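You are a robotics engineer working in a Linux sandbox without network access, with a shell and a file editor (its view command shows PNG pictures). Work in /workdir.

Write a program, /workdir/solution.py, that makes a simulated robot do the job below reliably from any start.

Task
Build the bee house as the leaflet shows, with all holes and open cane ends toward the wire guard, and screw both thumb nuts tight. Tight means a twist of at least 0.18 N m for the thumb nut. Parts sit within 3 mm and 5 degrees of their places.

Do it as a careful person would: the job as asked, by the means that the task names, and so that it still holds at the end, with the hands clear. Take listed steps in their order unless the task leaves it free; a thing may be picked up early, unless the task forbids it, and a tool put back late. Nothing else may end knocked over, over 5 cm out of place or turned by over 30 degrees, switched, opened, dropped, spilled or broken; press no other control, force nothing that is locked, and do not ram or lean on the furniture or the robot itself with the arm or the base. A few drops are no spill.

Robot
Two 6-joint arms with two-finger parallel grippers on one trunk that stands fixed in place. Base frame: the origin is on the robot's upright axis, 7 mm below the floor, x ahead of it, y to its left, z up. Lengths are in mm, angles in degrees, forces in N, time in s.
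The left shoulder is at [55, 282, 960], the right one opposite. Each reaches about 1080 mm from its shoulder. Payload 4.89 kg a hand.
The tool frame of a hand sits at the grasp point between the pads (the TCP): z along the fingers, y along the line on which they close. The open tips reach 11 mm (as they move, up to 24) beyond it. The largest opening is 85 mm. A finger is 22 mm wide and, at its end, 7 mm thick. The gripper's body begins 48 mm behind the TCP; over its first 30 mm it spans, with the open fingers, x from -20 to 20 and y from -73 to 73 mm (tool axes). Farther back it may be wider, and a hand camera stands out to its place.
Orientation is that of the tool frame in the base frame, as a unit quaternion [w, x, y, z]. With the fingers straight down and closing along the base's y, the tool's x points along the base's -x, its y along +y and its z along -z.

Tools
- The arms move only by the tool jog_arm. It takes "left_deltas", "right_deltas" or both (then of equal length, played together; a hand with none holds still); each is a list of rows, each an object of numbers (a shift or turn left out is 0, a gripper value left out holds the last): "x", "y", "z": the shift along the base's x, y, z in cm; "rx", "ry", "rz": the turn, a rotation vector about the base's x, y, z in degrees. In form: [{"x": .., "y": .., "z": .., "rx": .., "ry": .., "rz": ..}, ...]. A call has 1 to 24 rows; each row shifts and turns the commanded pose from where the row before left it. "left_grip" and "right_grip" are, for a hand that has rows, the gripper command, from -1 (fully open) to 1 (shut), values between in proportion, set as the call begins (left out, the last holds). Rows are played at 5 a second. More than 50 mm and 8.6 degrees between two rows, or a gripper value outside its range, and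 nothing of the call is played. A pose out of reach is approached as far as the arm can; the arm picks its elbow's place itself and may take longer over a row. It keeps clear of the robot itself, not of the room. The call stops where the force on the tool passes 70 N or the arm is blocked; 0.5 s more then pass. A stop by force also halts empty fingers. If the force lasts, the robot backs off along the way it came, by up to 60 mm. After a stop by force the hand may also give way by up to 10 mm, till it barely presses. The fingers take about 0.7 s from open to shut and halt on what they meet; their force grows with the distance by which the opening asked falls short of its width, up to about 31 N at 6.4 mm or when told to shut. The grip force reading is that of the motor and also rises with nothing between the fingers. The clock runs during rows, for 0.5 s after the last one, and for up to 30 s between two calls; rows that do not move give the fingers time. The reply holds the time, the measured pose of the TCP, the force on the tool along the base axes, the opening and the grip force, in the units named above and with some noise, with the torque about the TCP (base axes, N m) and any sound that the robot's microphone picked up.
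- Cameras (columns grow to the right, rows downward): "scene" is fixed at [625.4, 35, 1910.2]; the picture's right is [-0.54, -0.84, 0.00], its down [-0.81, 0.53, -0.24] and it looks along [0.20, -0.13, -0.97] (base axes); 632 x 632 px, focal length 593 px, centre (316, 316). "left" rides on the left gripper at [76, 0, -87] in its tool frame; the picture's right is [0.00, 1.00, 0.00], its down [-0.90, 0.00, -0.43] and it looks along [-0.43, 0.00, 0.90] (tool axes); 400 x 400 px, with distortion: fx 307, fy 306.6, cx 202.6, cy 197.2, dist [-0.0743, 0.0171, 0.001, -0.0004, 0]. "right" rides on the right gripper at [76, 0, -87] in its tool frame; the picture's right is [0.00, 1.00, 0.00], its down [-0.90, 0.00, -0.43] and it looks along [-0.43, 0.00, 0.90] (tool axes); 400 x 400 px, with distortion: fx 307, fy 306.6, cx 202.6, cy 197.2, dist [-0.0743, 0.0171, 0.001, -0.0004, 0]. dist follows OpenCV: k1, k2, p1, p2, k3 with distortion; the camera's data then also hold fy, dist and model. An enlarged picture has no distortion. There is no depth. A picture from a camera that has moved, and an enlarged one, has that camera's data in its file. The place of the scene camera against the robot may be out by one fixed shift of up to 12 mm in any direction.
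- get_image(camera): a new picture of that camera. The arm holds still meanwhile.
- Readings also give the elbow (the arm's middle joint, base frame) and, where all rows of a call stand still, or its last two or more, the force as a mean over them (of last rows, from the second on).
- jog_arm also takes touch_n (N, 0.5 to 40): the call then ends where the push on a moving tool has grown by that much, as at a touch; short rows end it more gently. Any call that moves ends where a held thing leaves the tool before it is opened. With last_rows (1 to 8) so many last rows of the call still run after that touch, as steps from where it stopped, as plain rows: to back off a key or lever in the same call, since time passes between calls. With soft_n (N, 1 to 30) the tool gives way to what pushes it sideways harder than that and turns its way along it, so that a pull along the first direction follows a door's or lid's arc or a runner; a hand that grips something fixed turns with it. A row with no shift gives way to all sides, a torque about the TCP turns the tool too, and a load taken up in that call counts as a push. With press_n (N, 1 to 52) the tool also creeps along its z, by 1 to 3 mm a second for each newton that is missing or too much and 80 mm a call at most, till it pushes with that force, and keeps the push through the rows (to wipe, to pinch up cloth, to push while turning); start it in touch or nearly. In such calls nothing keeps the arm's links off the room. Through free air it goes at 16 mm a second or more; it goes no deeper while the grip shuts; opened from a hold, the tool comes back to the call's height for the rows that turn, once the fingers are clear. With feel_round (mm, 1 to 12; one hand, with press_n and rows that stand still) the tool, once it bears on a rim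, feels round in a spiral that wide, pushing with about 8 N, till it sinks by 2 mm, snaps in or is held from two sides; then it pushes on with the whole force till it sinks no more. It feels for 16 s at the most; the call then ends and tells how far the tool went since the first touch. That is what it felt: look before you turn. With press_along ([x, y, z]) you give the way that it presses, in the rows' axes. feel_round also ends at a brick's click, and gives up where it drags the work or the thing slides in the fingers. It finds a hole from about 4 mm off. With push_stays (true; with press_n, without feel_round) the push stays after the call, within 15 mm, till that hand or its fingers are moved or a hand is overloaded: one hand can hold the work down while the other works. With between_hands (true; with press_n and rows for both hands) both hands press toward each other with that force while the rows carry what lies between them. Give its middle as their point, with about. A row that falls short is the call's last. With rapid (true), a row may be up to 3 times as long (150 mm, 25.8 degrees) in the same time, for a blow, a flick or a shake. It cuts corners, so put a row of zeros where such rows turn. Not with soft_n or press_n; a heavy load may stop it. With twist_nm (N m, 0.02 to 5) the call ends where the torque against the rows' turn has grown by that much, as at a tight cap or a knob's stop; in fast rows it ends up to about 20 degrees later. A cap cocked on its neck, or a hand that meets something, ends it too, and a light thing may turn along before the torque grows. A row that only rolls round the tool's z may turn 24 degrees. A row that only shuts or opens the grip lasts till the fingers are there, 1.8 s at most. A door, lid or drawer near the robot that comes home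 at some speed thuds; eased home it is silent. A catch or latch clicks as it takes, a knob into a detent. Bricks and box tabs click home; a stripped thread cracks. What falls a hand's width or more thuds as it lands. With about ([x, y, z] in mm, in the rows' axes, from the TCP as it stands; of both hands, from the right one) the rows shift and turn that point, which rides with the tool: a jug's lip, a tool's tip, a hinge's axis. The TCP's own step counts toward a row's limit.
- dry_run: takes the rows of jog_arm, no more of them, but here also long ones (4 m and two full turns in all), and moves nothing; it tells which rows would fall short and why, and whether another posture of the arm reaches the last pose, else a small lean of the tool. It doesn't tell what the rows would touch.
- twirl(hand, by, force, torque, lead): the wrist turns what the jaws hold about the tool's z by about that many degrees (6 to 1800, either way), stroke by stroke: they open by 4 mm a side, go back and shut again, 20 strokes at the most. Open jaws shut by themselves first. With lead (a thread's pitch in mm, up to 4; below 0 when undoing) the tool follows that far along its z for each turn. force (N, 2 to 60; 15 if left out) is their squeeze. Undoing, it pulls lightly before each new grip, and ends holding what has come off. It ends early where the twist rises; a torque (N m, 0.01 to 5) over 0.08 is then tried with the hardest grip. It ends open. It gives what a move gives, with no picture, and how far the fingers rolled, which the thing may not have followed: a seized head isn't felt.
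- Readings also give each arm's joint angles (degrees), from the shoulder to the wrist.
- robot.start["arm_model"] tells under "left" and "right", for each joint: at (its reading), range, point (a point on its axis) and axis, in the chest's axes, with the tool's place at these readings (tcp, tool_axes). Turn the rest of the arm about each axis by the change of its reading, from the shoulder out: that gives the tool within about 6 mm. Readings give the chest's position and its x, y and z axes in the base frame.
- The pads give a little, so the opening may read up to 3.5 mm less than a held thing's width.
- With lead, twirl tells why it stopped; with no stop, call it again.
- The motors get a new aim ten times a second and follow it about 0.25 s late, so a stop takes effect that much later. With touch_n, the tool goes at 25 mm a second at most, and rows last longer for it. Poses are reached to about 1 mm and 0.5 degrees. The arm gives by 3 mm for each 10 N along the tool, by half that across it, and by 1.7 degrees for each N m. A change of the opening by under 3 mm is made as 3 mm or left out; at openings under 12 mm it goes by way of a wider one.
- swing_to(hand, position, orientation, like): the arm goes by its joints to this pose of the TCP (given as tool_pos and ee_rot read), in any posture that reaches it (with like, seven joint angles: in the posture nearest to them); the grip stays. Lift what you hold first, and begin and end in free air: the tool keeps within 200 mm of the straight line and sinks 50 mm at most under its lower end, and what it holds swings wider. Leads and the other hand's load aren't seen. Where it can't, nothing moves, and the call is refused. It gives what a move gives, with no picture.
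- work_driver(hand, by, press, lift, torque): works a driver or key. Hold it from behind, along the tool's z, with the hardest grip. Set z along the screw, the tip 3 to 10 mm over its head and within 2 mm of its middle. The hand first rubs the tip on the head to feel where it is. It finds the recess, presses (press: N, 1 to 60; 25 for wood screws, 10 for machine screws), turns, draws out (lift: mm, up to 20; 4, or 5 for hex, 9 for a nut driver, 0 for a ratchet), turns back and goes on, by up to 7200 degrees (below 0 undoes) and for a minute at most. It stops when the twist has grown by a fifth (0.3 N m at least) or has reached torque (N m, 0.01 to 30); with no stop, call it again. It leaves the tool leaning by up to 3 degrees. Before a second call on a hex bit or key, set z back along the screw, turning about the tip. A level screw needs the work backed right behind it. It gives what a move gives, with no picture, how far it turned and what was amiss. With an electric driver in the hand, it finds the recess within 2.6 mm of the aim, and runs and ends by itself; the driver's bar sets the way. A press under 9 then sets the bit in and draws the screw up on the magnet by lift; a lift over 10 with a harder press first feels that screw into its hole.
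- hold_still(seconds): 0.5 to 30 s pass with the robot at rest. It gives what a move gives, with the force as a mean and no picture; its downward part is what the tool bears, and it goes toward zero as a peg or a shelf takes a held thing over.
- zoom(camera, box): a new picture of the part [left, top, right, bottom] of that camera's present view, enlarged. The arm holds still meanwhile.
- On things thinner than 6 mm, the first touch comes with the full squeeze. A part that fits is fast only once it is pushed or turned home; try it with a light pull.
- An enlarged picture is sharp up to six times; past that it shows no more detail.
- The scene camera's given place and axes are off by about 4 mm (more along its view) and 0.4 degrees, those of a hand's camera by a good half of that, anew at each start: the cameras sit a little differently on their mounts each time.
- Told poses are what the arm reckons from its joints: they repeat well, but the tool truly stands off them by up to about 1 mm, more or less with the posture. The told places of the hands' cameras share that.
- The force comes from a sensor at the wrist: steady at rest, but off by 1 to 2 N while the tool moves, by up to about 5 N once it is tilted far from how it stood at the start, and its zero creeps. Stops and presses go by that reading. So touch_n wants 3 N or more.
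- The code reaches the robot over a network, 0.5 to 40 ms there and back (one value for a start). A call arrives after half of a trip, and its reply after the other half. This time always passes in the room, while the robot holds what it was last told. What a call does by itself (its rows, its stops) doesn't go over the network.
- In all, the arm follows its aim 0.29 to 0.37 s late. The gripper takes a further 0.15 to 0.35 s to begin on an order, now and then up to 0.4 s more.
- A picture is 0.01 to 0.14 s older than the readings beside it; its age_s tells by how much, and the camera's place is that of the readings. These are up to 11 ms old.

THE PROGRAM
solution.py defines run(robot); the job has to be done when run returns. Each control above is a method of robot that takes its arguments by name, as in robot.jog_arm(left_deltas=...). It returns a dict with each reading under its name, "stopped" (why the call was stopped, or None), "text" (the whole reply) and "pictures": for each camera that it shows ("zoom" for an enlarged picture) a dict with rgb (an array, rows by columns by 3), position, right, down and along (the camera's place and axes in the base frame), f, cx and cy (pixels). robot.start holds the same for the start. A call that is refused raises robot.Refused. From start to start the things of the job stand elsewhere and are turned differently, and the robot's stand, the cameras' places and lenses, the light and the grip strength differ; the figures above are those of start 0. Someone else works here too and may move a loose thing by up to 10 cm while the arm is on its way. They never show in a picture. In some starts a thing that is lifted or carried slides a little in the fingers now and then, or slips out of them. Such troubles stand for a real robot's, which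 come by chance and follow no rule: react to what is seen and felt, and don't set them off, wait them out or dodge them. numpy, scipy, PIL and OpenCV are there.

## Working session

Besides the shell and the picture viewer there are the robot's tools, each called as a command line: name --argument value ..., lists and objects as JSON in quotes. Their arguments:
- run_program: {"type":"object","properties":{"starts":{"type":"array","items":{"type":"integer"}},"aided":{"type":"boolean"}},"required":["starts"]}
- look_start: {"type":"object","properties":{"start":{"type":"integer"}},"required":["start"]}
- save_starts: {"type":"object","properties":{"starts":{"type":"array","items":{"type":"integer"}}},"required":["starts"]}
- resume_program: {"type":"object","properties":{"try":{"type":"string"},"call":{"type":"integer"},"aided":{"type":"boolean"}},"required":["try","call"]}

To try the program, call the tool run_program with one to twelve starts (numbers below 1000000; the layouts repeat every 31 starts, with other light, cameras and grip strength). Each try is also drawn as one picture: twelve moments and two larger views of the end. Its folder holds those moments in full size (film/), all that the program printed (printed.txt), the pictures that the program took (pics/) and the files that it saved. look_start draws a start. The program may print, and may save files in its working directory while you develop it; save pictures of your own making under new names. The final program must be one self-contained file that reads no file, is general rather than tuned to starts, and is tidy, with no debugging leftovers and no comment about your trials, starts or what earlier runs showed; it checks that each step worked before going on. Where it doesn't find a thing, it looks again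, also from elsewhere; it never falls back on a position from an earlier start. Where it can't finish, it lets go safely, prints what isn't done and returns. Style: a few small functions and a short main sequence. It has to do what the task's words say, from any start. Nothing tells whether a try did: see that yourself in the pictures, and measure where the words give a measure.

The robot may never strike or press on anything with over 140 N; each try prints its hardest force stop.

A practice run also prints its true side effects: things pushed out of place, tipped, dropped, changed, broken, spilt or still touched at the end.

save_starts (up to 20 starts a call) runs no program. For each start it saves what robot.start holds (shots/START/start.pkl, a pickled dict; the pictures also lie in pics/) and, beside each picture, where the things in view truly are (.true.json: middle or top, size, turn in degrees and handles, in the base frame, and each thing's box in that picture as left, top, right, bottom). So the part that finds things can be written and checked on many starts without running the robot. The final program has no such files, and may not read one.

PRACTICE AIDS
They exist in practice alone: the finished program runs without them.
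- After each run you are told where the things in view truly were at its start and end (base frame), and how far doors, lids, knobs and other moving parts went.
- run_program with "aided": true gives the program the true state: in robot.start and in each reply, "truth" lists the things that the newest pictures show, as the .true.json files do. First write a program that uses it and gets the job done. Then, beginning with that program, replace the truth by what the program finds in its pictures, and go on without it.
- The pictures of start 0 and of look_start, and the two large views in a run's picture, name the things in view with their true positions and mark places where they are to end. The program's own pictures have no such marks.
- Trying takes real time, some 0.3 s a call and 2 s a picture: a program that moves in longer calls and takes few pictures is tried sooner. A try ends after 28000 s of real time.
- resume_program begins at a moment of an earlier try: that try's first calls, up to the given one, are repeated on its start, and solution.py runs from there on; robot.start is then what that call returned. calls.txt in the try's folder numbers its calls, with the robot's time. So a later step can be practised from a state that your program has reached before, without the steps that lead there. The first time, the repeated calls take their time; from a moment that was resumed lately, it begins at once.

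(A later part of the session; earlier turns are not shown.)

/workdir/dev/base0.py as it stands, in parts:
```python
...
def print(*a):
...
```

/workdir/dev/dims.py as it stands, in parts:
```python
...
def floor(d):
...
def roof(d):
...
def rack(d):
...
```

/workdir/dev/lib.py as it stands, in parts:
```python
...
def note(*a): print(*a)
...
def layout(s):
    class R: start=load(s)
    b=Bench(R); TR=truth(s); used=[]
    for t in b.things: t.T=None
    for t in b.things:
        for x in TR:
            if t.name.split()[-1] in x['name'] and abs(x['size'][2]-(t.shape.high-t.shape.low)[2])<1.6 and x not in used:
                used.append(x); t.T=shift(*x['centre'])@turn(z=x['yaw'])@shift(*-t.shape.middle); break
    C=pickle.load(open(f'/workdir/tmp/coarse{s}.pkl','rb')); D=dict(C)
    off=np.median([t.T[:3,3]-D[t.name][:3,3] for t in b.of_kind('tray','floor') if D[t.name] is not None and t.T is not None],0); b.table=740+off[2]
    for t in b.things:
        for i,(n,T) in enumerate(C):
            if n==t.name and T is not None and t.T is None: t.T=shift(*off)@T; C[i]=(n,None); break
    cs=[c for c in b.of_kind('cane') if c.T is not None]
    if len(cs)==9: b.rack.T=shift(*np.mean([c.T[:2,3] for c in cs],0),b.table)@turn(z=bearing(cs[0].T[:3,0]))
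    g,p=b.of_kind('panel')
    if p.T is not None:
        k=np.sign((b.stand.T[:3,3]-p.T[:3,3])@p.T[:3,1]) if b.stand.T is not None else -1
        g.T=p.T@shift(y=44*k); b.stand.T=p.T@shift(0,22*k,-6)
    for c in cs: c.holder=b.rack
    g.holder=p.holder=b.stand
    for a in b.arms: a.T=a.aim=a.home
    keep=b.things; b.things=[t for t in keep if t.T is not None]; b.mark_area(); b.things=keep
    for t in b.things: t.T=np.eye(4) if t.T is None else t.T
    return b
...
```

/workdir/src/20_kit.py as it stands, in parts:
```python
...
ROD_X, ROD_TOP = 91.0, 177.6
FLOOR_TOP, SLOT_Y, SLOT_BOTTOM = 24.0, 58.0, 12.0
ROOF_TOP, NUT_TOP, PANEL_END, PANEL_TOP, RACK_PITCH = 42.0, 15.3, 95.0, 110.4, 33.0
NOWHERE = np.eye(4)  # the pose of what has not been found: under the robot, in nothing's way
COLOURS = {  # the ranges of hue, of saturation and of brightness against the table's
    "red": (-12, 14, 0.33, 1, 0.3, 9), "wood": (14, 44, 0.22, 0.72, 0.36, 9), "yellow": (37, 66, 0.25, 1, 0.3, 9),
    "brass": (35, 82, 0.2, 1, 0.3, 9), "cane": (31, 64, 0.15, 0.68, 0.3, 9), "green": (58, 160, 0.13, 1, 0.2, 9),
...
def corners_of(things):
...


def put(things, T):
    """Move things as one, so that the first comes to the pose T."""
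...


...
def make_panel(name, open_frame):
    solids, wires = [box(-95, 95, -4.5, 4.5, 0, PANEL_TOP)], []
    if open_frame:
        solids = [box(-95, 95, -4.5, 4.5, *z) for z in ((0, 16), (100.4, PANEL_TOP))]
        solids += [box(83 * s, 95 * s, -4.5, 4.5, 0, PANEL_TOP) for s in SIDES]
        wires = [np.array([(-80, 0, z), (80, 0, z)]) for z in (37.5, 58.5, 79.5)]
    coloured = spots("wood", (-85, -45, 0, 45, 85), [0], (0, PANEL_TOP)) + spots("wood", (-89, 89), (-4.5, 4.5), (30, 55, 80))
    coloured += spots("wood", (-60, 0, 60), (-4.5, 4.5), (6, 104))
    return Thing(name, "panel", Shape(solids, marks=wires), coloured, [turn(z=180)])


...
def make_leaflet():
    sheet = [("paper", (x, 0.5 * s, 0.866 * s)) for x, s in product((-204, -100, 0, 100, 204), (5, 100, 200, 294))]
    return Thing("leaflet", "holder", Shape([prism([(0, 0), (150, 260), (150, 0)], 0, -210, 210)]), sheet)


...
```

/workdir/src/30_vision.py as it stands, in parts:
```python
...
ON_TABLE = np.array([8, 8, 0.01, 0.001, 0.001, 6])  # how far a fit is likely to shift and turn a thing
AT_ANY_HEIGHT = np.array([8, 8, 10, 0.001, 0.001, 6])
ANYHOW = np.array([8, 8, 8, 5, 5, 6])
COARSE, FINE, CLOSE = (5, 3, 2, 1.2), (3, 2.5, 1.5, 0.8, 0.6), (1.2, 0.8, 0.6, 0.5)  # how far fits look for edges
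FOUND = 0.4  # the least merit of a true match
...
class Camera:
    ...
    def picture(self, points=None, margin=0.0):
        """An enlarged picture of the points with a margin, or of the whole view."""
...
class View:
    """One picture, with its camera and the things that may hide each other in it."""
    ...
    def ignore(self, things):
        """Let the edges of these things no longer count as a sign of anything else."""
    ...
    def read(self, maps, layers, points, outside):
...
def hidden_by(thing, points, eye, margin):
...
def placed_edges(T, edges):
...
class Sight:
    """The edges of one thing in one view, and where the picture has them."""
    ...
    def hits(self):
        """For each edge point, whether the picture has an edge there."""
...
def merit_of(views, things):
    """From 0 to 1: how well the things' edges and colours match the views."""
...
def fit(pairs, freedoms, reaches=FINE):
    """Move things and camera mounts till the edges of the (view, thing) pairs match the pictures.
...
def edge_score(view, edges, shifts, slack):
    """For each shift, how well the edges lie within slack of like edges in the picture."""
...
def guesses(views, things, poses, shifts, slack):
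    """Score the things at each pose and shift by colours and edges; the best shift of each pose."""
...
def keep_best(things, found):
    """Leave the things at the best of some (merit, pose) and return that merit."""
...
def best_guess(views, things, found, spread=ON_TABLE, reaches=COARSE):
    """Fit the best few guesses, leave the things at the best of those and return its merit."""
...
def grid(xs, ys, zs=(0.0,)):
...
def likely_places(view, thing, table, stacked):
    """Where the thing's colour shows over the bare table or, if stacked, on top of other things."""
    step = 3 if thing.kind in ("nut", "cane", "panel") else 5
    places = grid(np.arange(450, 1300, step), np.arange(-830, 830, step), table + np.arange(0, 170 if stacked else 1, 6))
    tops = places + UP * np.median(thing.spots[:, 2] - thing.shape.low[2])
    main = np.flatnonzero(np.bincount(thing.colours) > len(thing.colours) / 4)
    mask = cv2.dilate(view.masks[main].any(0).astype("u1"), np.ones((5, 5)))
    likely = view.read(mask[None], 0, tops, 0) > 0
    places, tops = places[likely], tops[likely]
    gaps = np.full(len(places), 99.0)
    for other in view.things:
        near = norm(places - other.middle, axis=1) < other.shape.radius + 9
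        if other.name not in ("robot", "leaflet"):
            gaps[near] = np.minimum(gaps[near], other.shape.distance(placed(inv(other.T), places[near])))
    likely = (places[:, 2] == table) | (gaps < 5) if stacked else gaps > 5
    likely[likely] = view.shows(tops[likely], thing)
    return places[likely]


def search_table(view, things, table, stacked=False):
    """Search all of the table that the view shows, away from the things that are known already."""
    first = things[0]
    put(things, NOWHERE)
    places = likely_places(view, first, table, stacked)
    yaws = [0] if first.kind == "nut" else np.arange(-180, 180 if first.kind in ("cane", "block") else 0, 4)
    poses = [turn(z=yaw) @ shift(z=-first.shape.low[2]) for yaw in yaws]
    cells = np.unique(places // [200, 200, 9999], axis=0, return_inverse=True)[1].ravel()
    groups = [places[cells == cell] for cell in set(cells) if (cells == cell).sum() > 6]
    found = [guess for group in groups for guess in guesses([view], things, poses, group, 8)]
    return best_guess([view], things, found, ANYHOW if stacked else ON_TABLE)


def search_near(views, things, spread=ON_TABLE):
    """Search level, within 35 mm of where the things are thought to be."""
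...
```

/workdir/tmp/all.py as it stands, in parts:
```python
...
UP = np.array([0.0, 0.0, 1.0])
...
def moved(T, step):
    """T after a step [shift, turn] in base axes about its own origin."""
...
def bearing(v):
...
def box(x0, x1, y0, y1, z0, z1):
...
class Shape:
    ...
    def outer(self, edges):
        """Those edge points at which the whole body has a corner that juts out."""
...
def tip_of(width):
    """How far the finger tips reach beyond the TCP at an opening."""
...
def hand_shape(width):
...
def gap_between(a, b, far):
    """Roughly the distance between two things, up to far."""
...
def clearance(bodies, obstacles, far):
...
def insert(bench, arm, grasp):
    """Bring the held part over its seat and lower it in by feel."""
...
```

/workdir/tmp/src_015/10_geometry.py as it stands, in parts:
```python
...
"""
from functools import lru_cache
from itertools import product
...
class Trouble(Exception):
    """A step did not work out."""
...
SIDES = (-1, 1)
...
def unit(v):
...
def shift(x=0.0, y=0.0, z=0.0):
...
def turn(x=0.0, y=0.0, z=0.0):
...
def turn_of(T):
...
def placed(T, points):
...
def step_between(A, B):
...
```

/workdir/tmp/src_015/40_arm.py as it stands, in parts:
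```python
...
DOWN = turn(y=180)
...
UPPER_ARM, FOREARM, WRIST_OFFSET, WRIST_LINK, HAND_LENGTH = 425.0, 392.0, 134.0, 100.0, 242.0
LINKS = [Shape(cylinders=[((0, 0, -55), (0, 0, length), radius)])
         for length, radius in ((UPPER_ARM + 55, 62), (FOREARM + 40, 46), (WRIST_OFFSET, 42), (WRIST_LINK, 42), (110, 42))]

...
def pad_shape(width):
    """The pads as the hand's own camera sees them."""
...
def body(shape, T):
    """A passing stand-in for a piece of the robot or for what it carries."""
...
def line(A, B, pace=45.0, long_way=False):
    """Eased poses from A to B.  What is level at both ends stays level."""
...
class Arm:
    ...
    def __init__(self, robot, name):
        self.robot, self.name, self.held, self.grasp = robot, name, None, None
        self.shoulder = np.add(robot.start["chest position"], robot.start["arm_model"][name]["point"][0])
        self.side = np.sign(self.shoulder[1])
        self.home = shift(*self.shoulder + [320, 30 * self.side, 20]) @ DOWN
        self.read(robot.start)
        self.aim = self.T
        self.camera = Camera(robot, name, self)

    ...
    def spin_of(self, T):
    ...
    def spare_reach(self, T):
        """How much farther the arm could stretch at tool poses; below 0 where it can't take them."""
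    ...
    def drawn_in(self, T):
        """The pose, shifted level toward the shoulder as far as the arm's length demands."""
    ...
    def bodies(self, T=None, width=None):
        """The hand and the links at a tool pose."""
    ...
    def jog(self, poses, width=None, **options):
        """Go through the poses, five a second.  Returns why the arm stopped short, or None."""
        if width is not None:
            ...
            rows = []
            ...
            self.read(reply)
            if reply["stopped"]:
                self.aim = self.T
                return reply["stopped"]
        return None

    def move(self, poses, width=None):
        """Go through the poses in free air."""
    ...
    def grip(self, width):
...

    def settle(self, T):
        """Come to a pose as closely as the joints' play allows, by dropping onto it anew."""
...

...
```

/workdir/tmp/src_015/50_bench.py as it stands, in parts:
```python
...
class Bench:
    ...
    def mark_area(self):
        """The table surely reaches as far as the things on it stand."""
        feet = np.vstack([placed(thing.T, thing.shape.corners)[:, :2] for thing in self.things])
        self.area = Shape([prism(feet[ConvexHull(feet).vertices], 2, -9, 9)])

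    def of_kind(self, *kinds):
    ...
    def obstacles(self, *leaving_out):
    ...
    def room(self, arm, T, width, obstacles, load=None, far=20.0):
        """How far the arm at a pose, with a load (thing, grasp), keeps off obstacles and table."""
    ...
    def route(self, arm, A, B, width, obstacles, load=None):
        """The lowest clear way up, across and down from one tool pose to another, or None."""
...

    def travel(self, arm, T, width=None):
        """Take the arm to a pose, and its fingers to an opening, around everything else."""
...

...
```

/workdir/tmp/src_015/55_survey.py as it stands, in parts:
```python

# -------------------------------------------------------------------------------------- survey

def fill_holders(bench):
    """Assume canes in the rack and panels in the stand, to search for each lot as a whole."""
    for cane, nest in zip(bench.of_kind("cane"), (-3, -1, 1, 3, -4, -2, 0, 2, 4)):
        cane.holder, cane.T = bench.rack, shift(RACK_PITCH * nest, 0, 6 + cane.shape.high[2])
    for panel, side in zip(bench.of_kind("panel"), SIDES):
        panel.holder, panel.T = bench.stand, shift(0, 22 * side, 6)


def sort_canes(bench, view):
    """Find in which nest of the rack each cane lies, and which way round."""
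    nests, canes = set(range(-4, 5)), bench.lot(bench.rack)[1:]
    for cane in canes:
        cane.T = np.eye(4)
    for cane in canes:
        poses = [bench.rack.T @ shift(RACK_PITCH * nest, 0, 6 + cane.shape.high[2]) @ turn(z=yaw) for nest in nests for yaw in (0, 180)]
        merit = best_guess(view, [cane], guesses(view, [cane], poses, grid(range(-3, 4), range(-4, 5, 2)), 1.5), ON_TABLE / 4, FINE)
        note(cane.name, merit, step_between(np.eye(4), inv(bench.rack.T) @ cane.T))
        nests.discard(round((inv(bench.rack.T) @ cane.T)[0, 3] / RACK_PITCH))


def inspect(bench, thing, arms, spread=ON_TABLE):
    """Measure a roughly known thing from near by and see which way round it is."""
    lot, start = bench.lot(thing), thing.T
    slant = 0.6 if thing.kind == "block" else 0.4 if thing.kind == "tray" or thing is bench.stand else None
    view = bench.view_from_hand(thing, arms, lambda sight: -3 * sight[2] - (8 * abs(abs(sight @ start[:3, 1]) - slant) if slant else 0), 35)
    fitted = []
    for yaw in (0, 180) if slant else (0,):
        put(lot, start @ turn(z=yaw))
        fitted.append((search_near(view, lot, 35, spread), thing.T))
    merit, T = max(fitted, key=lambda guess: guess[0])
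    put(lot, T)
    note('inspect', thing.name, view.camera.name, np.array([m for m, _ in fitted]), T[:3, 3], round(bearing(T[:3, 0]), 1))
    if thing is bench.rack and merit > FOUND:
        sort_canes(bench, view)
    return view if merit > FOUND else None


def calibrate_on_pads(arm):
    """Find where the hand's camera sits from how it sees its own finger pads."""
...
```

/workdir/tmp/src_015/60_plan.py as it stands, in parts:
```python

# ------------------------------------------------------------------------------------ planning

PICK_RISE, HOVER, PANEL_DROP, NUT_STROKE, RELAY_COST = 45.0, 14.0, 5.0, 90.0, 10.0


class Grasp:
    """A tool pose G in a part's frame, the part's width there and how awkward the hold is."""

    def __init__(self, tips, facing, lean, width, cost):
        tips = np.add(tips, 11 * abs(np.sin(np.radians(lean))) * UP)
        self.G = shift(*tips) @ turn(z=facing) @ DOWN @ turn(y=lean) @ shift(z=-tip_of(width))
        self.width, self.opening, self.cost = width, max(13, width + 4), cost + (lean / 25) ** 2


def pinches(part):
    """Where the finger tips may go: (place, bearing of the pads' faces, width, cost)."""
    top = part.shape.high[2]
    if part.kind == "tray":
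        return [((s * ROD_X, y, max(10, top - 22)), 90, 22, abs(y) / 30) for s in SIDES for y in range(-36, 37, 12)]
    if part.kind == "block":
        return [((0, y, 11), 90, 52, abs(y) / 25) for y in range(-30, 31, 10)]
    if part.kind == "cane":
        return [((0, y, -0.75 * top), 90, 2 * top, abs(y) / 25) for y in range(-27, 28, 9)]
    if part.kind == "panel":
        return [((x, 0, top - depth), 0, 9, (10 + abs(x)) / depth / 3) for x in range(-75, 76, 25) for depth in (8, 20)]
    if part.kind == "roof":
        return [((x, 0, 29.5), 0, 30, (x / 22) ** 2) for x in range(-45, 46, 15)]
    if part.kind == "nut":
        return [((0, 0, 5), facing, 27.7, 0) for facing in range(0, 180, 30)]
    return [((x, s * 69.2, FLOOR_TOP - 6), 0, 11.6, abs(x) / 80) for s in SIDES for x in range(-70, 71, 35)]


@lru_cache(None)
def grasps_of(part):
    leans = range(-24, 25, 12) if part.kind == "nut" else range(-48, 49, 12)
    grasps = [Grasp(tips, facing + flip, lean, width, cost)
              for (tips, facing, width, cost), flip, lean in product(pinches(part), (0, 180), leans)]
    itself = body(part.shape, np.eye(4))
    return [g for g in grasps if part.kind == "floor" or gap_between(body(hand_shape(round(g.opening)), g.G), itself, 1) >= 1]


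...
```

View /workdir/tmp/a.png

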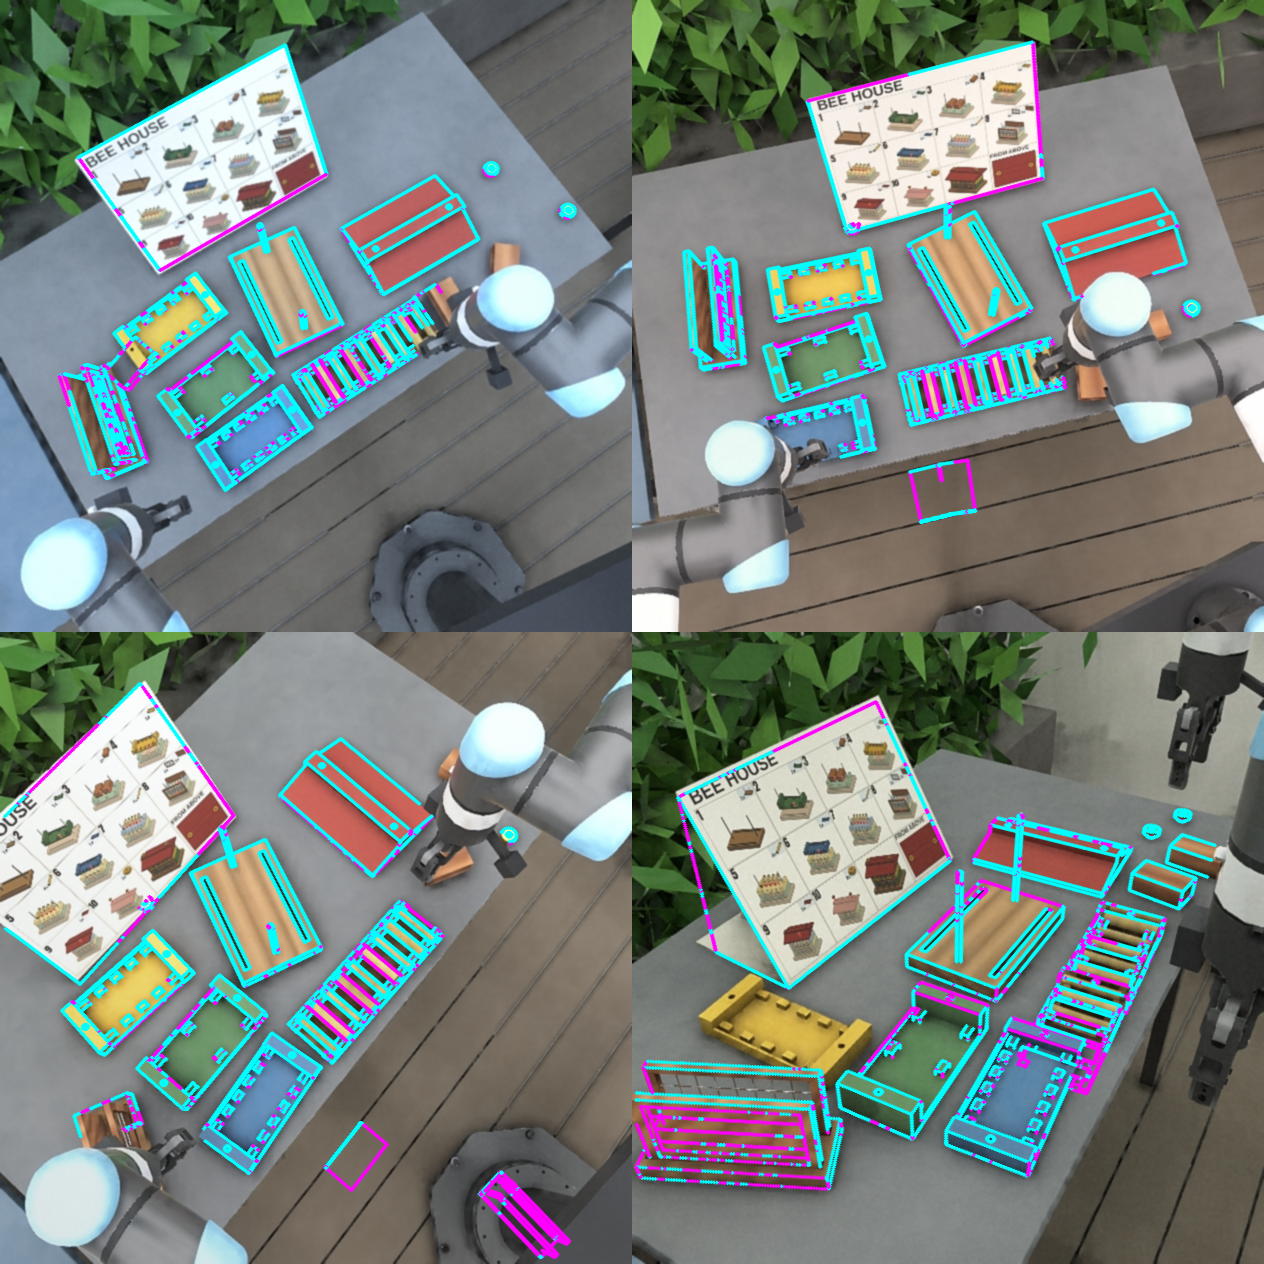

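```bash
cd /workdir && python - <<'EOF'
p='src/20_kit.py'; s=open(p).read()
s=s.replace('"yellow": (37, 66, 0.25,','"yellow": (37, 66, 0.28,')
open(p,'w').write(s)
p='src/30_vision.py'; s=open(p).read()
s=s.replace('np.arange(450, 1300, step)','np.arange(500, 1300, step)')
open(p,'w').write(s)

p='src/40_arm.py'; s=open(p).read()
s=s.replace('((UPPER_ARM + 55, 62), (FOREARM + 40, 46), (WRIST_OFFSET, 42), (WRIST_LINK, 42), (110, 42))','((UPPER_ARM + 60, 75), (FOREARM + 60, 68), (WRIST_OFFSET + 55, 66), (WRIST_LINK + 55, 66), (110, 48))')
s=s.replace('((0, 0, -55), (0, 0, length), radius)','((0, 0, -65), (0, 0, length), radius)')
s=s.replace('[320, 30 * self.side, 20]','[310, 30 * self.side, -90]')
s=s.replace('''            if reply["stopped"]:
                self.aim = self.T
''','''            if reply["stopped"]:
                self.aim = self.T
                if "left the tool" in reply["stopped"]:
                    self.held = None
                    raise Trouble(f"something slipped out of the {self.name} hand")
''')
s=s.replace('''    def settle(self, T):''','''    def rise(self, height):
        """Go straight up, slowly at first."""
        first, top = (self.drawn_in(shift(z=z) @ self.aim) for z in (min(height, 25), height))
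        self.move(line(self.aim, first, 8)[:-2] + line(first, top, 16)[1:])

    def let_go(self, opening, height):
        self.held = None
        self.grip(max(opening, self.width + 4))
        self.rise(height)

    def settle(self, T):''')
open(p,'w').write(s)

p='src/50_bench.py'; s=open(p).read()
s=s.replace('''np.vstack([placed(thing.T, thing.shape.corners)[:, :2] for thing in self.things])''','corners_of(self.things)[:, :2]')
a=s.index('    def travel(')
s=s[:a]+'''    def in_the_way(self, arm):
        others = [other for other in self.arms if other is not arm]
        return [thing for thing in self.things if thing is not arm.held] + [b for other in others for b in other.bodies()]

    def travel(self, arm, T, width=None):
        """Take the arm to a pose, and its fingers to an opening, around everything else."""
        load = arm.held and (arm.held, arm.grasp)
        way = self.route(arm, arm.aim, T, max(arm.width, width or 0), self.in_the_way(arm), load)
        if way is None:
            raise Trouble(f"there is no clear way for the {arm.name} arm")
        arm.move(way, width)

    def park(self, sparing=None):
        """Draw the idle arms back from the table."""
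        for arm in self.arms:
            if arm is not sparing and not arm.held and norm(arm.T[:3, 3] - arm.home[:3, 3]) > 10:
                self.travel(arm, arm.home)

    def look(self, camera, points=None, margin=15.0):
        robot = [b for arm in self.arms for b in arm.bodies()]
        return View(camera.picture(points, margin), camera, self.things + robot)

    def view_from_hand(self, things, arms, liking, margin):
        """Look at things from the free viewpoint whose line of sight is liked best."""
        corners, choices = corners_of(things), []
        middle = (corners.min(0) + corners.max(0)) / 2
        distance = max(200, 1.7 * norm(corners - middle, axis=1).max() + 50)
        for arm, yaw, lean, farther in product(arms, range(0, 360, 15), (-25, 0, 20, 40), (0, 60, 130)):
            camera = turn(z=yaw) @ DOWN @ turn(y=-lean) @ arm.camera.fixing
            sight = camera[:3, :3] @ unit(np.array([0, -0.1, 1]))
            camera[:3, 3] = middle - (distance + farther) * sight
            T = camera @ inv(arm.camera.fixing)
            effort = norm(turn_of(T @ inv(arm.T))) / 400 + norm(middle - arm.shoulder) / 300 + farther / 200 + (lean > 20)
            if arm.spare_reach(T) > 0 and abs(arm.spin_of(T)) < 150:
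                hidden = np.any([hidden_by(t, corners, camera[:3, 3], -3) for t in self.obstacles(*things)], axis=0)
                choices.append((effort + 3 * hidden.mean() - liking(sight), arm, T))
        for _, arm, T in sorted(choices, key=lambda choice: choice[0]):
            busy = [b for other in self.arms if other.held for b in [other.held, *other.bodies()]]
            if self.room(arm, T, 85, self.obstacles() + busy, far=40) >= 40:
                self.park(arm)
                self.travel(arm, T, 85)
                return self.look(arm.camera, corners, margin)
        raise Trouble(f"no hand can get a view of the {things[0].name}")
'''
open(p,'w').write(s)

open('src/55_survey.py','w').write('''

# -------------------------------------------------------------------------------------- survey

def overviews(bench, place=None):
    """More and more pictures of the table: round a place, of all of it, then from the hands."""
    bench.park()
    if place is not None:
        yield bench.look(bench.scene, np.array([place, [*place[:2], bench.table]]), 190)
        bench.park()
    yield bench.look(bench.scene)
    for y in sorted(range(-600, 601, 240), key=lambda y: y if place is None else abs(y - place[1])):
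        arm = min(bench.arms, key=lambda arm: abs(y - arm.shoulder[1]))
        bench.park(arm)
        bench.travel(arm, arm.drawn_in(shift(690, y, bench.table + 350) @ DOWN), 85)
        yield bench.look(arm.camera)


def either_way(things, search):
    """Search for the things as they stand and turned round; keep the better."""
    start, found = things[0].T, []
    for yaw in (0, 180):
        put(things, start @ turn(z=yaw))
        found.append((search(), things[0].T))
    note('either', np.array([m for m, _ in found]))
    return keep_best(things, found)


def inspect(bench, thing, arms, spread=ON_TABLE):
    """Measure a roughly known thing from near by.  Returns the views, or none if it isn't there."""
    lot, depth = bench.lot(thing), thing.T[:3, 1]
    two_faced = thing.kind in ("tray", "block", "cane") or thing is bench.stand
    slant = 0.6 if thing.kind == "block" else 0.4
    weight = 8 * (two_faced or thing.kind == "panel")
    try:
        views = [bench.view_from_hand(lot, arms, lambda sight: -3 * sight[2] - weight * abs(abs(sight @ depth) - slant), 35)]
        if spread is ANYHOW:
            first = unit(thing.middle - views[0].T[:3, 3])
            views.append(bench.view_from_hand(lot, [views[0].camera.arm], lambda sight: -12 * abs(sight @ first - 0.75), 35))
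    except Trouble:
        return []
    for view in views:
        view.ignore([other for other in bench.obstacles(*lot) if spread is ANYHOW])
    search = partial(search_freely, views, lot) if spread is ANYHOW else partial(search_near, views, lot, spread)
    merit = either_way(lot, search) if two_faced else search()
    note('inspect', thing.name, views[0].camera.name, round(merit, 2), step_between(shift(z=bench.table), thing.T))
    return views if merit > FOUND else []


def find(bench, thing):
    """Find a thing that is not where it should be, however it lies."""
    lot, last = bench.lot(thing), thing.T
    loose = thing in bench.parts
    for view in overviews(bench, thing.middle if thing.middle[2] > bench.table else None):
        view.ignore(bench.obstacles(*lot))
        for stacked in (False, loose):
            merit = search_table(view, lot, bench.table, stacked)
            note('FIND', thing.name, view.camera.name, stacked, round(merit, 2), last[:3, 3], thing.T[:3, 3])
            if merit > FOUND:
                decoy = body(thing.shape, thing.T)
                if inspect(bench, thing, bench.arms, ANYHOW if loose else ON_TABLE):
                    return
                put(lot, NOWHERE)
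                view.ignore([decoy] * (not loose or stacked))
    put(lot, last)
    raise Trouble(f"the {thing.name} can't be found")


def fill_holders(bench):
    """Assume canes in the rack and panels in the stand, to search for each lot as a whole."""
    for cane, nest in zip(bench.of_kind("cane"), (-3, -1, 1, 3, -4, -2, 0, 2, 4)):
        cane.holder, cane.T = bench.rack, shift(RACK_PITCH * nest, 0, 6 + cane.shape.high[2])
    for panel, side in zip(bench.of_kind("panel"), SIDES):
        panel.holder, panel.T = bench.stand, shift(0, 22 * side, 6)


def sort_canes(bench, views):
    """Find in which nest of the rack each cane lies, and which way round.  Returns those not there."""
    nests, canes = set(range(-4, 5)), bench.of_kind("cane")
    for cane in canes:
        cane.T = NOWHERE
    for cane in canes:
        poses = [bench.rack.T @ shift(RACK_PITCH * nest, 0, 6 + cane.shape.high[2]) @ turn(z=yaw) for nest in nests for yaw in (0, 180)]
        merit = best_guess(views, [cane], guesses(views, [cane], poses, grid(range(-3, 4), range(-4, 5, 2)), 1.5), ON_TABLE / 4, FINE)
        note(cane.name, round(merit, 2), step_between(np.eye(4), inv(bench.rack.T) @ cane.T))
        if merit > FOUND:
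            nests.discard(round((inv(bench.rack.T) @ cane.T)[0, 3] / RACK_PITCH))
        else:
            cane.holder, cane.T = None, NOWHERE
    return [cane for cane in canes if not cane.holder]


def calibrate_on_pads(arm):
    """Find where the hand's camera sits from how it sees its own finger pads."""
    pairs, shifts = [], grid(*[range(-10, 11)] * 3)
    for width in (20, 50, 85):
        arm.grip(width)
        pads = body(pad_shape(arm.width), arm.T)
        pairs.append((View(arm.camera.picture(corners_of([pads]), 9), arm.camera, []), pads))
    score = sum(edge_score(view, placed_edges(pads.T, Sight(view, pads).edges), shifts, 1.5) for view, pads in pairs)
    arm.camera.T = arm.camera.T @ shift(*-shifts[score.argmax()] @ pairs[0][0].T[:3, :3])
    fit(pairs, [([arm.camera], None, np.repeat([1, 0.1], 3))], (0.7, 0.5, 0.4))
    return pairs


def calibrate_hand(bench, arm):
    """Find how the hand's camera is mounted.  Returns the table's height as this hand sees it."""
    for thing in sorted(bench.of_kind("tray", "roof", "floor"), key=lambda thing: norm(thing.middle - arm.shoulder)):
        bench.view_from_hand([thing], [arm], lambda sight: 0, 60)
        pairs = calibrate_on_pads(arm)
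        if views := inspect(bench, thing, [arm], AT_ANY_HEIGHT):
            views += [bench.view_from_hand([thing], [arm], lambda sight: 3 * min(0.5, side * sight[1]), 12) for side in SIDES]
            freedoms = [([arm.camera], None, np.repeat([1, 0.3], 3)), ([thing], shift(*thing.middle), AT_ANY_HEIGHT)]
            fit(pairs + [(view, thing) for view in views], freedoms, CLOSE)
            note('mount', arm.name, step_between(np.eye(4), arm.camera.T), [round(merit_of([view], [thing]), 2) for view in views], thing.T[2, 3])
            if all(Sight(view, thing).hits().mean() > 0.65 for view in views):
                return thing.T[2, 3]
    raise Trouble(f"the {arm.name} hand's camera could not be calibrated")


def calibrate_scene(bench):
    """Find how the scene camera is mounted from the things that the hands have measured."""
    view, things, true = next(overviews(bench)), bench.of_kind("floor", "roof", "tray", "block"), bench.floor.T
    search_near([view], things, np.repeat([10, 0.5], 3))
    bench.scene.T = inv(view.told) @ true @ inv(bench.floor.T) @ view.T
    put(things, true)
    fit(product([view], things), [([bench.scene], None, np.repeat([10, 0.5], 3))], COARSE)
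    search_near([view], [bench.leaflet])
    note('scene', step_between(np.eye(4), bench.scene.T), merit_of([view], things))


def spot_all(bench, things):
    """Find roughly where the things stand, from as many overviews as that takes."""
    missing = list(things)
    for view in overviews(bench):
        for thing in list(missing):
            merit = search_table(view, bench.lot(thing), bench.table)
            note('coarse', view.camera.name, thing.name, round(merit, 2))
            if merit > FOUND:
                view.ignore(bench.lot(thing))
                missing.remove(thing)
            else:
                put(bench.lot(thing), NOWHERE)
        if not missing:
            return
    raise Trouble(f"the {missing[0].name} can't be found")


def survey(bench):
    """Draw the arms back, find everything from above and measure it from the hands."""
    for arm in bench.arms:
        over_home = shift(z=max(0, arm.T[2, 3] - arm.home[2, 3])) @ arm.home
        arm.move(line(arm.aim, over_home) + line(over_home, arm.home))
    fill_holders(bench)
    things = [*bench.of_kind("roof", "floor"), bench.rack, *bench.of_kind("tray"), bench.stand, *bench.of_kind("block", "nut")]
    spot_all(bench, [bench.leaflet, *things])
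    bench.table = np.mean([calibrate_hand(bench, arm) for arm in bench.arms])
    for thing in (bench.leaflet, *things):
        put(bench.lot(thing), shift(z=bench.table - thing.T[2, 3]) @ thing.T)
    seen = {thing: inspect(bench, thing, bench.arms) for thing in sorted(things, key=lambda thing: thing.T[1, 3])}
    lost = [thing for thing in things if not seen[thing]]
    for thing in lost:
        put(bench.lot(thing), NOWHERE)
    for thing in lost:
        find(bench, thing)
    calibrate_scene(bench)
    for cane in sort_canes(bench, seen[bench.rack] or inspect(bench, bench.rack, bench.arms)):
        find(bench, cane)
    bench.mark_area()
''')
p='src/10_geometry.py'; s=open(p).read()
s=s.replace('from functools import lru_cache','from copy import copy\nfrom functools import lru_cache, partial')
open(p,'w').write(s)
EOF
```

```text
(no output)
```

```bash
cd /workdir && python - <<'EOF'
p='src/55_survey.py'; s=open(p).read()
s=s.replace('''    bench.park()
    if place is not None:
        yield bench.look(bench.scene, np.array([place, [*place[:2], bench.table]]), 190)
        bench.park()
    yield bench.look(bench.scene)
''','''    for points in [None] if place is None else [np.array([place, [*place[:2], bench.table]]), None]:
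        bench.park()
        yield bench.look(bench.scene, points, 190)
''')
s=s.replace('view.ignore([decoy] * (not loose or stacked))','view.ignore([decoy])')
open(p,'w').write(s)
p='src/30_vision.py'; s=open(p).read()
s=s.replace('''    first = things[0]
    put(things, NOWHERE)
    places = likely_places(view, first, table, stacked)
    yaws = [0] if first.kind == "nut" else np.arange(-180, 180 if first.kind in ("cane", "block") else 0, 4)
    poses = [turn(z=yaw) @ shift(z=-first.shape.low[2]) for yaw in yaws]
''','''    first = things[0]
    yaws = [0] if first.kind == "nut" else np.arange(-90, 270 if first.kind in ("cane", "block") or first.name == "leaflet" else 90, 4)
    poses = [turn(z=bearing(first.T[:3, 0]) + yaw) @ shift(z=-first.shape.low[2]) for yaw in yaws]
    put(things, NOWHERE)
    places = likely_places(view, first, table, stacked)
''').replace(' or first.name == "leaflet"','')
open(p,'w').write(s)
p='src/20_kit.py'; s=open(p).read()
s=s.replace('''("paper", (x, 0.5 * s, 0.866 * s)) for x, s in''','''("paper", (0.5 * s, y, 0.866 * s)) for y, s in''').replace('(150, 260), (150, 0)], 0, -210, 210)','(150, 260), (150, 0)], 1, -210, 210)')
s=s.replace('box(-95, 95, -4.5','box(-PANEL_END, PANEL_END, -4.5').replace('box(83 * s, 95 * s','box(83 * s, PANEL_END * s')
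open(p,'w').write(s)

open('src/60_plan.py','w').write('''

# ------------------------------------------------------------------------------------ planning

PICK_RISE, HOVER = 45.0, 14.0  # how far a part is lifted from its rest, and held over the house
PANEL_DROP, NUT_STROKE, RELAY_COST = 10.0, 90.0, 10.0


class Grasp:
    """A tool pose G in a part's frame, the part's width there and how awkward the hold is."""

    def __init__(self, G, width, cost=0.0):
        self.G, self.width, self.opening, self.cost = G, width, max(13, width + 4), cost


def grasp_at(tips, facing, lean, width, cost):
    """The grasp with the fingers' lowest corners beside tips, leaning about the line they close on."""
    tips = np.add(tips, 11 * abs(np.sin(np.radians(lean))) * UP)
    return Grasp(shift(*tips) @ turn(z=facing) @ DOWN @ turn(y=lean) @ shift(z=-tip_of(width)), width, cost + (lean / 25) ** 2)


def pinches(part):
    """Where the finger tips may go: (place, bearing of the pads' faces, width, cost)."""
    top = part.shape.high[2]
    if part.kind == "tray":
        return [((s * ROD_X, y, max(10, top - 22)), 90, 22, abs(y) / 30) for s in SIDES for y in range(-36, 37, 12)]
    if part.kind == "block":
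        return [((0, y, 11), 90, 52, abs(y) / 25) for y in range(-30, 31, 10)]
    if part.kind == "cane":
        return [((0, y, -0.75 * top), 90, 2 * top, abs(y) / 25) for y in range(-27, 28, 9)]
    if part.kind == "panel":
        return [((x, 0, top - depth), 0, 9, (20 + abs(x)) / depth / 2) for x in range(-50, 51, 25) for depth in (7, 16)]
    if part.kind == "roof":
        return [((x, 0, 29.5), 0, 30, (x / 22) ** 2) for x in range(-45, 46, 15)]
    if part.kind == "nut":
        return [((0, 0, 5), facing, 27.7, 0) for facing in range(0, 180, 30)]
    return [((x, s * 69.2, FLOOR_TOP - 6), 0, 11.6, abs(x) / 80) for s in SIDES for x in range(-70, 71, 35)]


@lru_cache(None)
def grasps_of(part):
    leans = range(-24, 25, 12) if part.kind == "nut" else range(-48, 49, 12)
    grasps = [grasp_at(tips, facing + flip, lean, width, cost)
              for (tips, facing, width, cost), flip, lean in product(pinches(part), (0, 180), leans)]
    itself = body(part.shape, np.eye(4))
    return [g for g in grasps if part.kind == "floor" or gap_between(body(hand_shape(round(g.opening)), g.G), itself, 1) >= 1]


def entry_height(part):
    """How far above its seat a part is clear of what it has to go over or between."""
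    if part.kind in ("tray", "roof", "nut"):
        return ROD_TOP - part.seat[2, 3]
    return {"block": 36, "cane": 24, "panel": 112}[part.kind]


@lru_cache(None)
def seat_grasps(bench, part):
    """The grasps that leave the fingers room in the house, each with its cost there."""
    house = [body(other.shape, other.seat) for other in bench.parts[:bench.parts.index(part)]]
    rods, seat, costs = body(bench.floor.shape, np.eye(4)), shift(z=PANEL_DROP * (part.kind == "panel")) @ part.seat, {}
    for grasp in grasps_of(part):
        hand = body(hand_shape(round(grasp.opening)), seat @ grasp.G)
        to_rods = gap_between(rods, hand, 8)
        if to_rods > 3 and clearance([hand], house, 0.2) >= 0.2:
            costs[grasp] = (8 - to_rods) / 3
    return costs


def strain(arm, poses, rise):
    """The cost of taking tool poses and rising from them; infinite where the arm can't."""
    spare = np.minimum(arm.spare_reach(poses), arm.spare_reach(shift(z=rise) @ poses))
    return np.where(spare > 0, 12 / (6 + abs(spare)) + (arm.spin_of(poses) / 160) ** 2, np.inf)


def seat_strain(arm, part, grasp, floors):
    """The cost of seating a part with a grasp, for poses of the floor."""
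    swings = np.linspace(-0.5, 0.5, 3) * NUT_STROKE if part.kind == "nut" else [0]
    return np.max([strain(arm, floors @ (part.seat @ turn(z=swing) @ grasp.G), entry_height(part) + HOVER) for swing in swings], axis=0)


def holds(bench, thing, grasps):
    """The ways to take hold of a thing where it rests, as {(arm, grasp): (cost, tool pose)}."""
    obstacles, found = bench.obstacles(thing), {}
    poses = thing.T @ np.array(thing.twins) @ np.array([grasp.G for grasp in grasps])[:, None]
    for arm in bench.arms:
        for grasp, options, costs in zip(grasps, poses, strain(arm, poses, PICK_RISE)):
            for k in np.argsort(costs)[:np.isfinite(costs).sum()]:
                if (room := bench.room(arm, options[k], grasp.opening, obstacles, far=1.2)) > 0.2:
                    found[arm, grasp] = costs[k] + grasp.cost + 3 * (1.2 - room), options[k]
                    break
    return found


def direct_way(bench, part):
    """The best way to take the part or its like straight to its seat: (like, arm, grasp, tool pose)."""
    ways, in_house = [], seat_grasps(bench, part)
    for like in bench.parts[bench.parts.index(part):]:
        if like.name == part.name:
            urgent = 99 * (gap_between(like, bench.floor, 99) < 99 and like.T[2, 3] > bench.table + FLOOR_TOP)
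            ways += [(cost - urgent + in_house[grasp] + seat_strain(arm, part, grasp, bench.floor.T), like, arm, grasp, T)
                     for (arm, grasp), (cost, T) in holds(bench, like, in_house).items()]
    for cost, like, arm, grasp, T in sorted(ways, key=lambda way: way[0]):
        seated = bench.floor.T @ part.seat @ grasp.G
        ends = shift(z=PICK_RISE) @ T, shift(z=entry_height(part) + HOVER) @ seated
        if (cost < np.inf and bench.room(arm, seated, grasp.opening, bench.obstacles(like, *bench.lot(bench.floor)), far=8) >= 8
                and clearance(arm.bodies(seated)[1:], bench.lot(bench.floor), 1) >= 1
                and bench.route(arm, *ends, grasp.width, bench.obstacles(like), (part, grasp.G))):
            note('direct', part.name, arm.name, round(cost, 1), step_between(DOWN, grasp.G))
            return like, arm, grasp, T
    return None


def free_spots(bench, thing, poses, margin):
    """Those poses at which the thing is on the table and clear of everything else."""
    obstacles = bench.obstacles(*bench.lot(thing))
    return np.array([bench.area.distance(placed(T, thing.shape.corners) * [1, 1, 0]).max() < 0.1
                     and clearance([body(thing.shape, T)], obstacles, margin) >= margin for T in poses], bool)


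def relay_way(bench, part, first):
    """Where one of the first holds can put the part down for another hold to seat it: (arm, grasp, spot)."""
    places = grid(np.arange(500, 1100, 30), np.arange(-720, 721, 30), [bench.table - part.shape.low[2]])
    spots = np.array([shift(*place) @ turn(z=47 * k + yaw) for k, place in enumerate(places) for yaw in (0, 90, 180, 270)])
    spots = spots[free_spots(bench, part, spots, 12)]
    second = {(arm, grasp): [grasp.cost + cost + seat_strain(arm, part, grasp, bench.floor.T)]
              for arm in bench.arms for grasp, cost in seat_grasps(bench, part).items()}
    legs = [[(cost, *hold) for hold, (cost, *_) in leg.items() if cost < np.inf] for leg in (first, second)]
    costs = [np.reshape([cost + strain(arm, spots @ grasp.G, PICK_RISE) for cost, arm, grasp in leg], (len(leg), len(spots))) for leg in legs]
    totals = sum(leg.min(0, initial=np.inf) for leg in costs)
    for k in np.argsort(totals)[:np.isfinite(totals).sum()]:
        chosen = [leg[leg_costs[:, k].argmin()][1:] for leg, leg_costs in zip(legs, costs)]
        if all(clearance(arm.bodies(spots[k] @ grasp.G, grasp.opening), bench.obstacles(part), 10) >= 10 for arm, grasp in chosen):
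            note('relay', part.name, [arm.name for arm, _ in chosen], round(totals[k], 1), step_between(np.eye(4), spots[k]))
            return *chosen[0], spots[k]
    return None


def building_costs(bench, floors):
    """For poses of the floor, what it costs to bring all the parts there."""
    total = 0
    for part in bench.parts:
        pickups = holds(bench, part, seat_grasps(bench, part))
        total += np.min([cost + pickups.get((arm, grasp), [RELAY_COST + grasp.cost])[0] + seat_strain(arm, part, grasp, floors)
                         for arm in bench.arms for grasp, cost in seat_grasps(bench, part).items()], axis=0)
    return total


def sliding_way(bench, thing, steps, costs, ways):
    """The cheapest of the steps by which one of the holds can slide the thing: (index, arm, grasp)."""
    for k in np.argsort(costs)[:np.isfinite(costs).sum()]:
        path = [moved(thing.T, part * steps[k]) for part in (1, 0.5, 0.75, 0.25)]
        if not steps[k].any():
            return k, None, None
        if free_spots(bench, thing, path, 5).all():
            ends = {hold: path[0] @ inv(thing.T) @ T for hold, (_, T) in ways.items()}
            totals = {hold: ways[hold][0] + strain(hold[0], end, PICK_RISE) for hold, end in ends.items()}
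            for arm, grasp in sorted(totals, key=totals.get):
                if totals[arm, grasp] < np.inf and bench.room(arm, ends[arm, grasp], grasp.opening, bench.obstacles(thing), far=5) >= 5:
                    return k, arm, grasp
    raise Trouble(f"there is no way to bring the {thing.name} within reach")


def floor_way(bench):
    """Where the floor is best built on: (its step, its pose with the front chosen, arm, grasp, tool pose)."""
    floor, ways = bench.floor, holds(bench, bench.floor, grasps_of(bench.floor))
    steps = np.array(list(product(range(-88, 12, 11), range(-88, 89, 22), [0], [0], [0], np.arange(-84, 85, 12).repeat(2))), float)
    poses = np.array([moved(floor.T, step) @ turn(z=180 * k) for k, step in enumerate(steps)])
    usable = free_spots(bench, floor, poses, 5) | ~steps.any(1)
    steps, poses = steps[usable], poses[usable]
    size = np.maximum(norm(steps[:, :2], axis=1) / 45, abs(steps[:, 5]) / 25)
    costs = building_costs(bench, poses) + 3 * size + 12 * (size > 0) + 40 * (size > 1)
    k, arm, grasp = sliding_way(bench, floor, steps, costs, ways)
    note('floor', steps[k], costs[k])
    return steps[k], poses[k], arm, grasp, arm and ways[arm, grasp][1]


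def hook_way(bench, roof):
    """How open fingers behind its ridge can pull the roof within reach: (its step, arm, grasp, tool pose)."""
    arm = min(bench.arms, key=lambda arm: norm(roof.middle - arm.shoulder))
    far = np.sign((roof.middle - arm.shoulder) @ roof.T[:3, 1])
    hooks = [grasp_at((0, 28 * far, 31), facing, lean, 60, 0) for facing in (90, 270) for lean in range(-42, 43, 6)]
    ways = {(arm, hook): (hook.cost + strain(arm, roof.T @ hook.G, PICK_RISE), roof.T @ hook.G) for hook in hooks
            if bench.room(arm, roof.T @ hook.G, hook.opening, bench.obstacles(), far=0.5) >= 0.5}
    pulls = np.arange(10, 200, 5.0)
    steps = np.outer(pulls, np.r_[-far * roof.T[:3, 1], 0, 0, 0])
    poses = np.array([moved(roof.T, step) for step in steps])
    costs = np.min([grasp.cost + strain(arm, poses @ grasp.G, PICK_RISE) for grasp in grasps_of(roof)], axis=0) + pulls / 50
    k, arm, hook = sliding_way(bench, roof, steps, costs, ways)
    note('hook', pulls[k], costs[k], step_between(DOWN, hook.G))
    return steps[k], arm, hook, ways[arm, hook][1]
''')
EOF
cat > tmp/study2.py <<'EOF'
import sys; sys.path.insert(0,'dev')
import lib
from lib import *
lib.note=lambda *a:None
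for s in eval(sys.argv[1]):
    b=layout(s); t0=time.time(); out=[]
    try: step,F,arm,g,T=floor_way(b)
    except Trouble as e: print(s,e); continue
    b.floor.T=F; t2=time.time()-t0
    for p in b.parts:
        tag=''
        for _ in range(3):
            w=direct_way(b,p)
            if w or p.T[2,3]<1: break
            r=relay_way(b,p,holds(b,p,grasps_of(p)))
            if r: p.T,p.holder=r[2],None; tag+=r[0].name[0]+'>'
            elif p.kind=='roof':
                try: st,a,g,T=hook_way(b,p); p.T=moved(p.T,st); tag+='h%d@%d>'%(norm(st),round(np.degrees(np.arccos(-g.G[2,2].clip(-1,1)))))
                except Trouble: break
        if w:
            like,arm,g,T=w; like.T,like.holder=p.T,p.holder
            out.append(tag+arm.name[0].upper()+'%d'%round(np.degrees(np.arccos(-g.G[2,2].clip(-1,1)))))
        else: out.append(tag+('XXX' if p.T[2,3]>1 else '?'))
        p.T,p.holder=b.floor.T@p.seat,b.floor
    print('%2d'%s,'%3d %3d %3d |'%tuple(step[[0,1,5]]),' '.join(out),'%.0f %.0fs'%(t2,time.time()-t0),flush=True)
EOF
python - <<'EOF'
p='/workdir/dev/lib.py'; s=open(p).read()
s=s.replace("    cs=[c for c in b.of_kind('cane') if c.T is not None]","    b.leaflet.T=b.leaflet.T@turn(z=90)\n    cs=[c for c in b.of_kind('cane') if c.T is not None]")
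open(p,'w').write(s)
EOF
export OMP_NUM_THREADS=1 OPENBLAS_NUM_THREADS=1; (python tmp/study2.py "range(0,16)" > tmp/o1 2>&1 &  python tmp/study2.py "range(16,31)" > tmp/o2 2>&1; wait); cat tmp/o1 tmp/o2
```

```text
 0 -11 -22  24 | R24 R12 R12 l>R24 R12 R12 R12 R12 R24 R12 R12 R12 R12 l>R12 L36 L48 R12 R12 R12 6 12s
 1 -22  22 -24 | R24 R12 R12 l>R24 R12 R12 R12 R12 R24 R12 R12 R0 R12 r>R12 R24 L36 R12 R0 R24 6 12s
 2   0   0   0 | R24 R12 R12 L24 R12 R12 R12 R12 R24 R12 R12 R0 R12 R12 L36 l>R36 R12 R12 R0 6 12s
 3 -22   0  12 | L12 L12 L24 L24 L12 L12 L12 L12 L24 L12 L12 L0 L12 L12 L24 L24 R24 r>L24 R12 6 13s
 4 -44   0  24 | R24 R12 R12 L24 R12 R24 R12 r>R12 R24 R12 R12 R12 R12 l>R12 L24 L48 XXX R24 R12 7 14s
 5 -22   0  24 | R24 R12 R12 l>R24 R12 R12 R12 R12 R24 R12 R12 R0 R12 l>R12 L36 L48 R0 R0 R12 6 13s
 6 -11  22  24 | R24 R12 R12 l>R24 R12 R12 R12 R12 R24 R12 R12 R0 R12 R12 L36 L48 R0 R0 ? 7 14s
 7 -44   0  12 | L24 R12 R12 L24 R12 R12 R12 L12 R24 R12 R12 R12 R12 l>R12 L24 L36 R24 R12 R12 7 14s
 8   0   0   0 | R24 R12 R12 L24 R12 R24 R24 R12 R24 R12 R24 R12 R24 R12 L24 L48 XXX R24 R24 7 13s
 9 -33   0   0 | L24 R12 R36 L24 R12 R12 R12 r>R12 L24 R12 L12 R12 R12 l>R12 L24 L36 XXX R24 R12 6 14s
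10 -11  22   0 | R24 R12 r>R12 L24 L12 R24 R24 r>R12 L24 L12 L12 R24 R24 l>R12 L24 L48 XXX r>L12 R24 6 13s
11   0   0   0 | L12 R12 R12 L24 R12 R12 R12 R12 R24 R12 R12 R0 R0 R12 L48 L24 R0 R12 R12 6 12s
12 -33  22   0 | L12 R24 R12 L24 L12 L12 L12 R12 L24 L12 L12 L0 L12 R12 L24 L24 R12 r>L24 R24 6 13s
13 -44   0   0 | R24 R12 R12 R24 R12 R12 R12 R12 R24 R12 R12 R0 R12 l>R12 L48 l>R24 R0 R12 R0 7 14s
14   0   0   0 | R12 R12 R12 L36 R12 R12 R12 R12 R24 R12 R12 R0 R12 R12 L36 L36 R12 ? ? 9 16s
15 there is no way to bring the floor within reach
16 -44   0  24 | R24 R12 R12 L24 R12 R12 R12 R12 R24 R12 R12 R0 R12 l>R12 L36 L48 R0 R12 R0 7 13s
17 -11 -22  60 | L12 L24 L36 l>L24 L12 L12 L12 L12 L24 L24 L12 L12 L12 L12 l>R48 L24 R36 R24 r>L24 6 13s
18   0   0   0 | R12 R12 R12 R12 R12 R12 R12 R12 R24 R12 R12 R0 R12 R12 L36 l>R0 R0 R12 XXX 7 21s
19   0   0   0 | R24 R12 R12 R24 R12 R12 R12 R12 R24 R12 R12 R0 R12 R12 R48 l>R24 R0 R0 ? 7 15s
20 -44   0  24 | R24 R12 R12 L24 R12 R12 R12 R24 R24 R12 R12 R0 R12 R12 L36 l>R24 R24 R12 R0 9 17s
21 -44   0  24 | L12 R24 R12 L24 L12 L12 L12 R12 L24 L12 L12 L0 L12 R12 L24 L24 R12 L24 ? 8 16s
22   0   0   0 | R24 R12 R12 R24 R12 R12 R12 R12 R24 R12 R12 R12 R12 R24 L36 l>R48 R12 R24 R0 7 13s
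23 -22   0 -12 | R24 R12 R12 R24 R12 R12 R12 R12 R24 R12 R12 R0 R12 R12 l>R0 l>R24 R0 R0 R0 7 14s
24   0   0   0 | R24 R12 R12 R24 R12 R12 R12 R12 R24 R12 R12 R0 R12 R12 R36 l>R24 R12 R0 R24 7 12s
25   0   0   0 | R24 R12 R12 R36 R12 R12 R12 R12 R24 R24 R12 R0 R12 R12 l>R24 l>R24 R12 R24 R0 7 13s
26 -11   0  12 | R24 R12 R12 R36 R12 R12 R12 R12 R24 R12 R12 R12 R12 r>R12 L48 L48 R12 R0 R24 7 13s
27   0   0   0 | L24 R12 R12 L24 R12 R12 R12 R12 L24 R12 R12 R0 R12 R12 L24 L48 R12 R24 ? 7 15s
28   0   0   0 | R24 R12 R12 L24 R12 R12 R12 R12 R24 R12 R12 R12 R12 R12 L36 l>R48 R12 R24 R0 7 14s
29 -33 -22 -12 | R24 R12 R12 L24 R12 R12 R12 R12 R24 R12 R12 R12 R12 l>R12 L36 l>R36 XXX R12 R12 7 14s
30   0   0   0 | R24 R12 R12 R24 R12 R12 R12 R12 R24 R12 R12 R0 R12 R12 L48 l>R24 R0 R24 ? 8 17s
```

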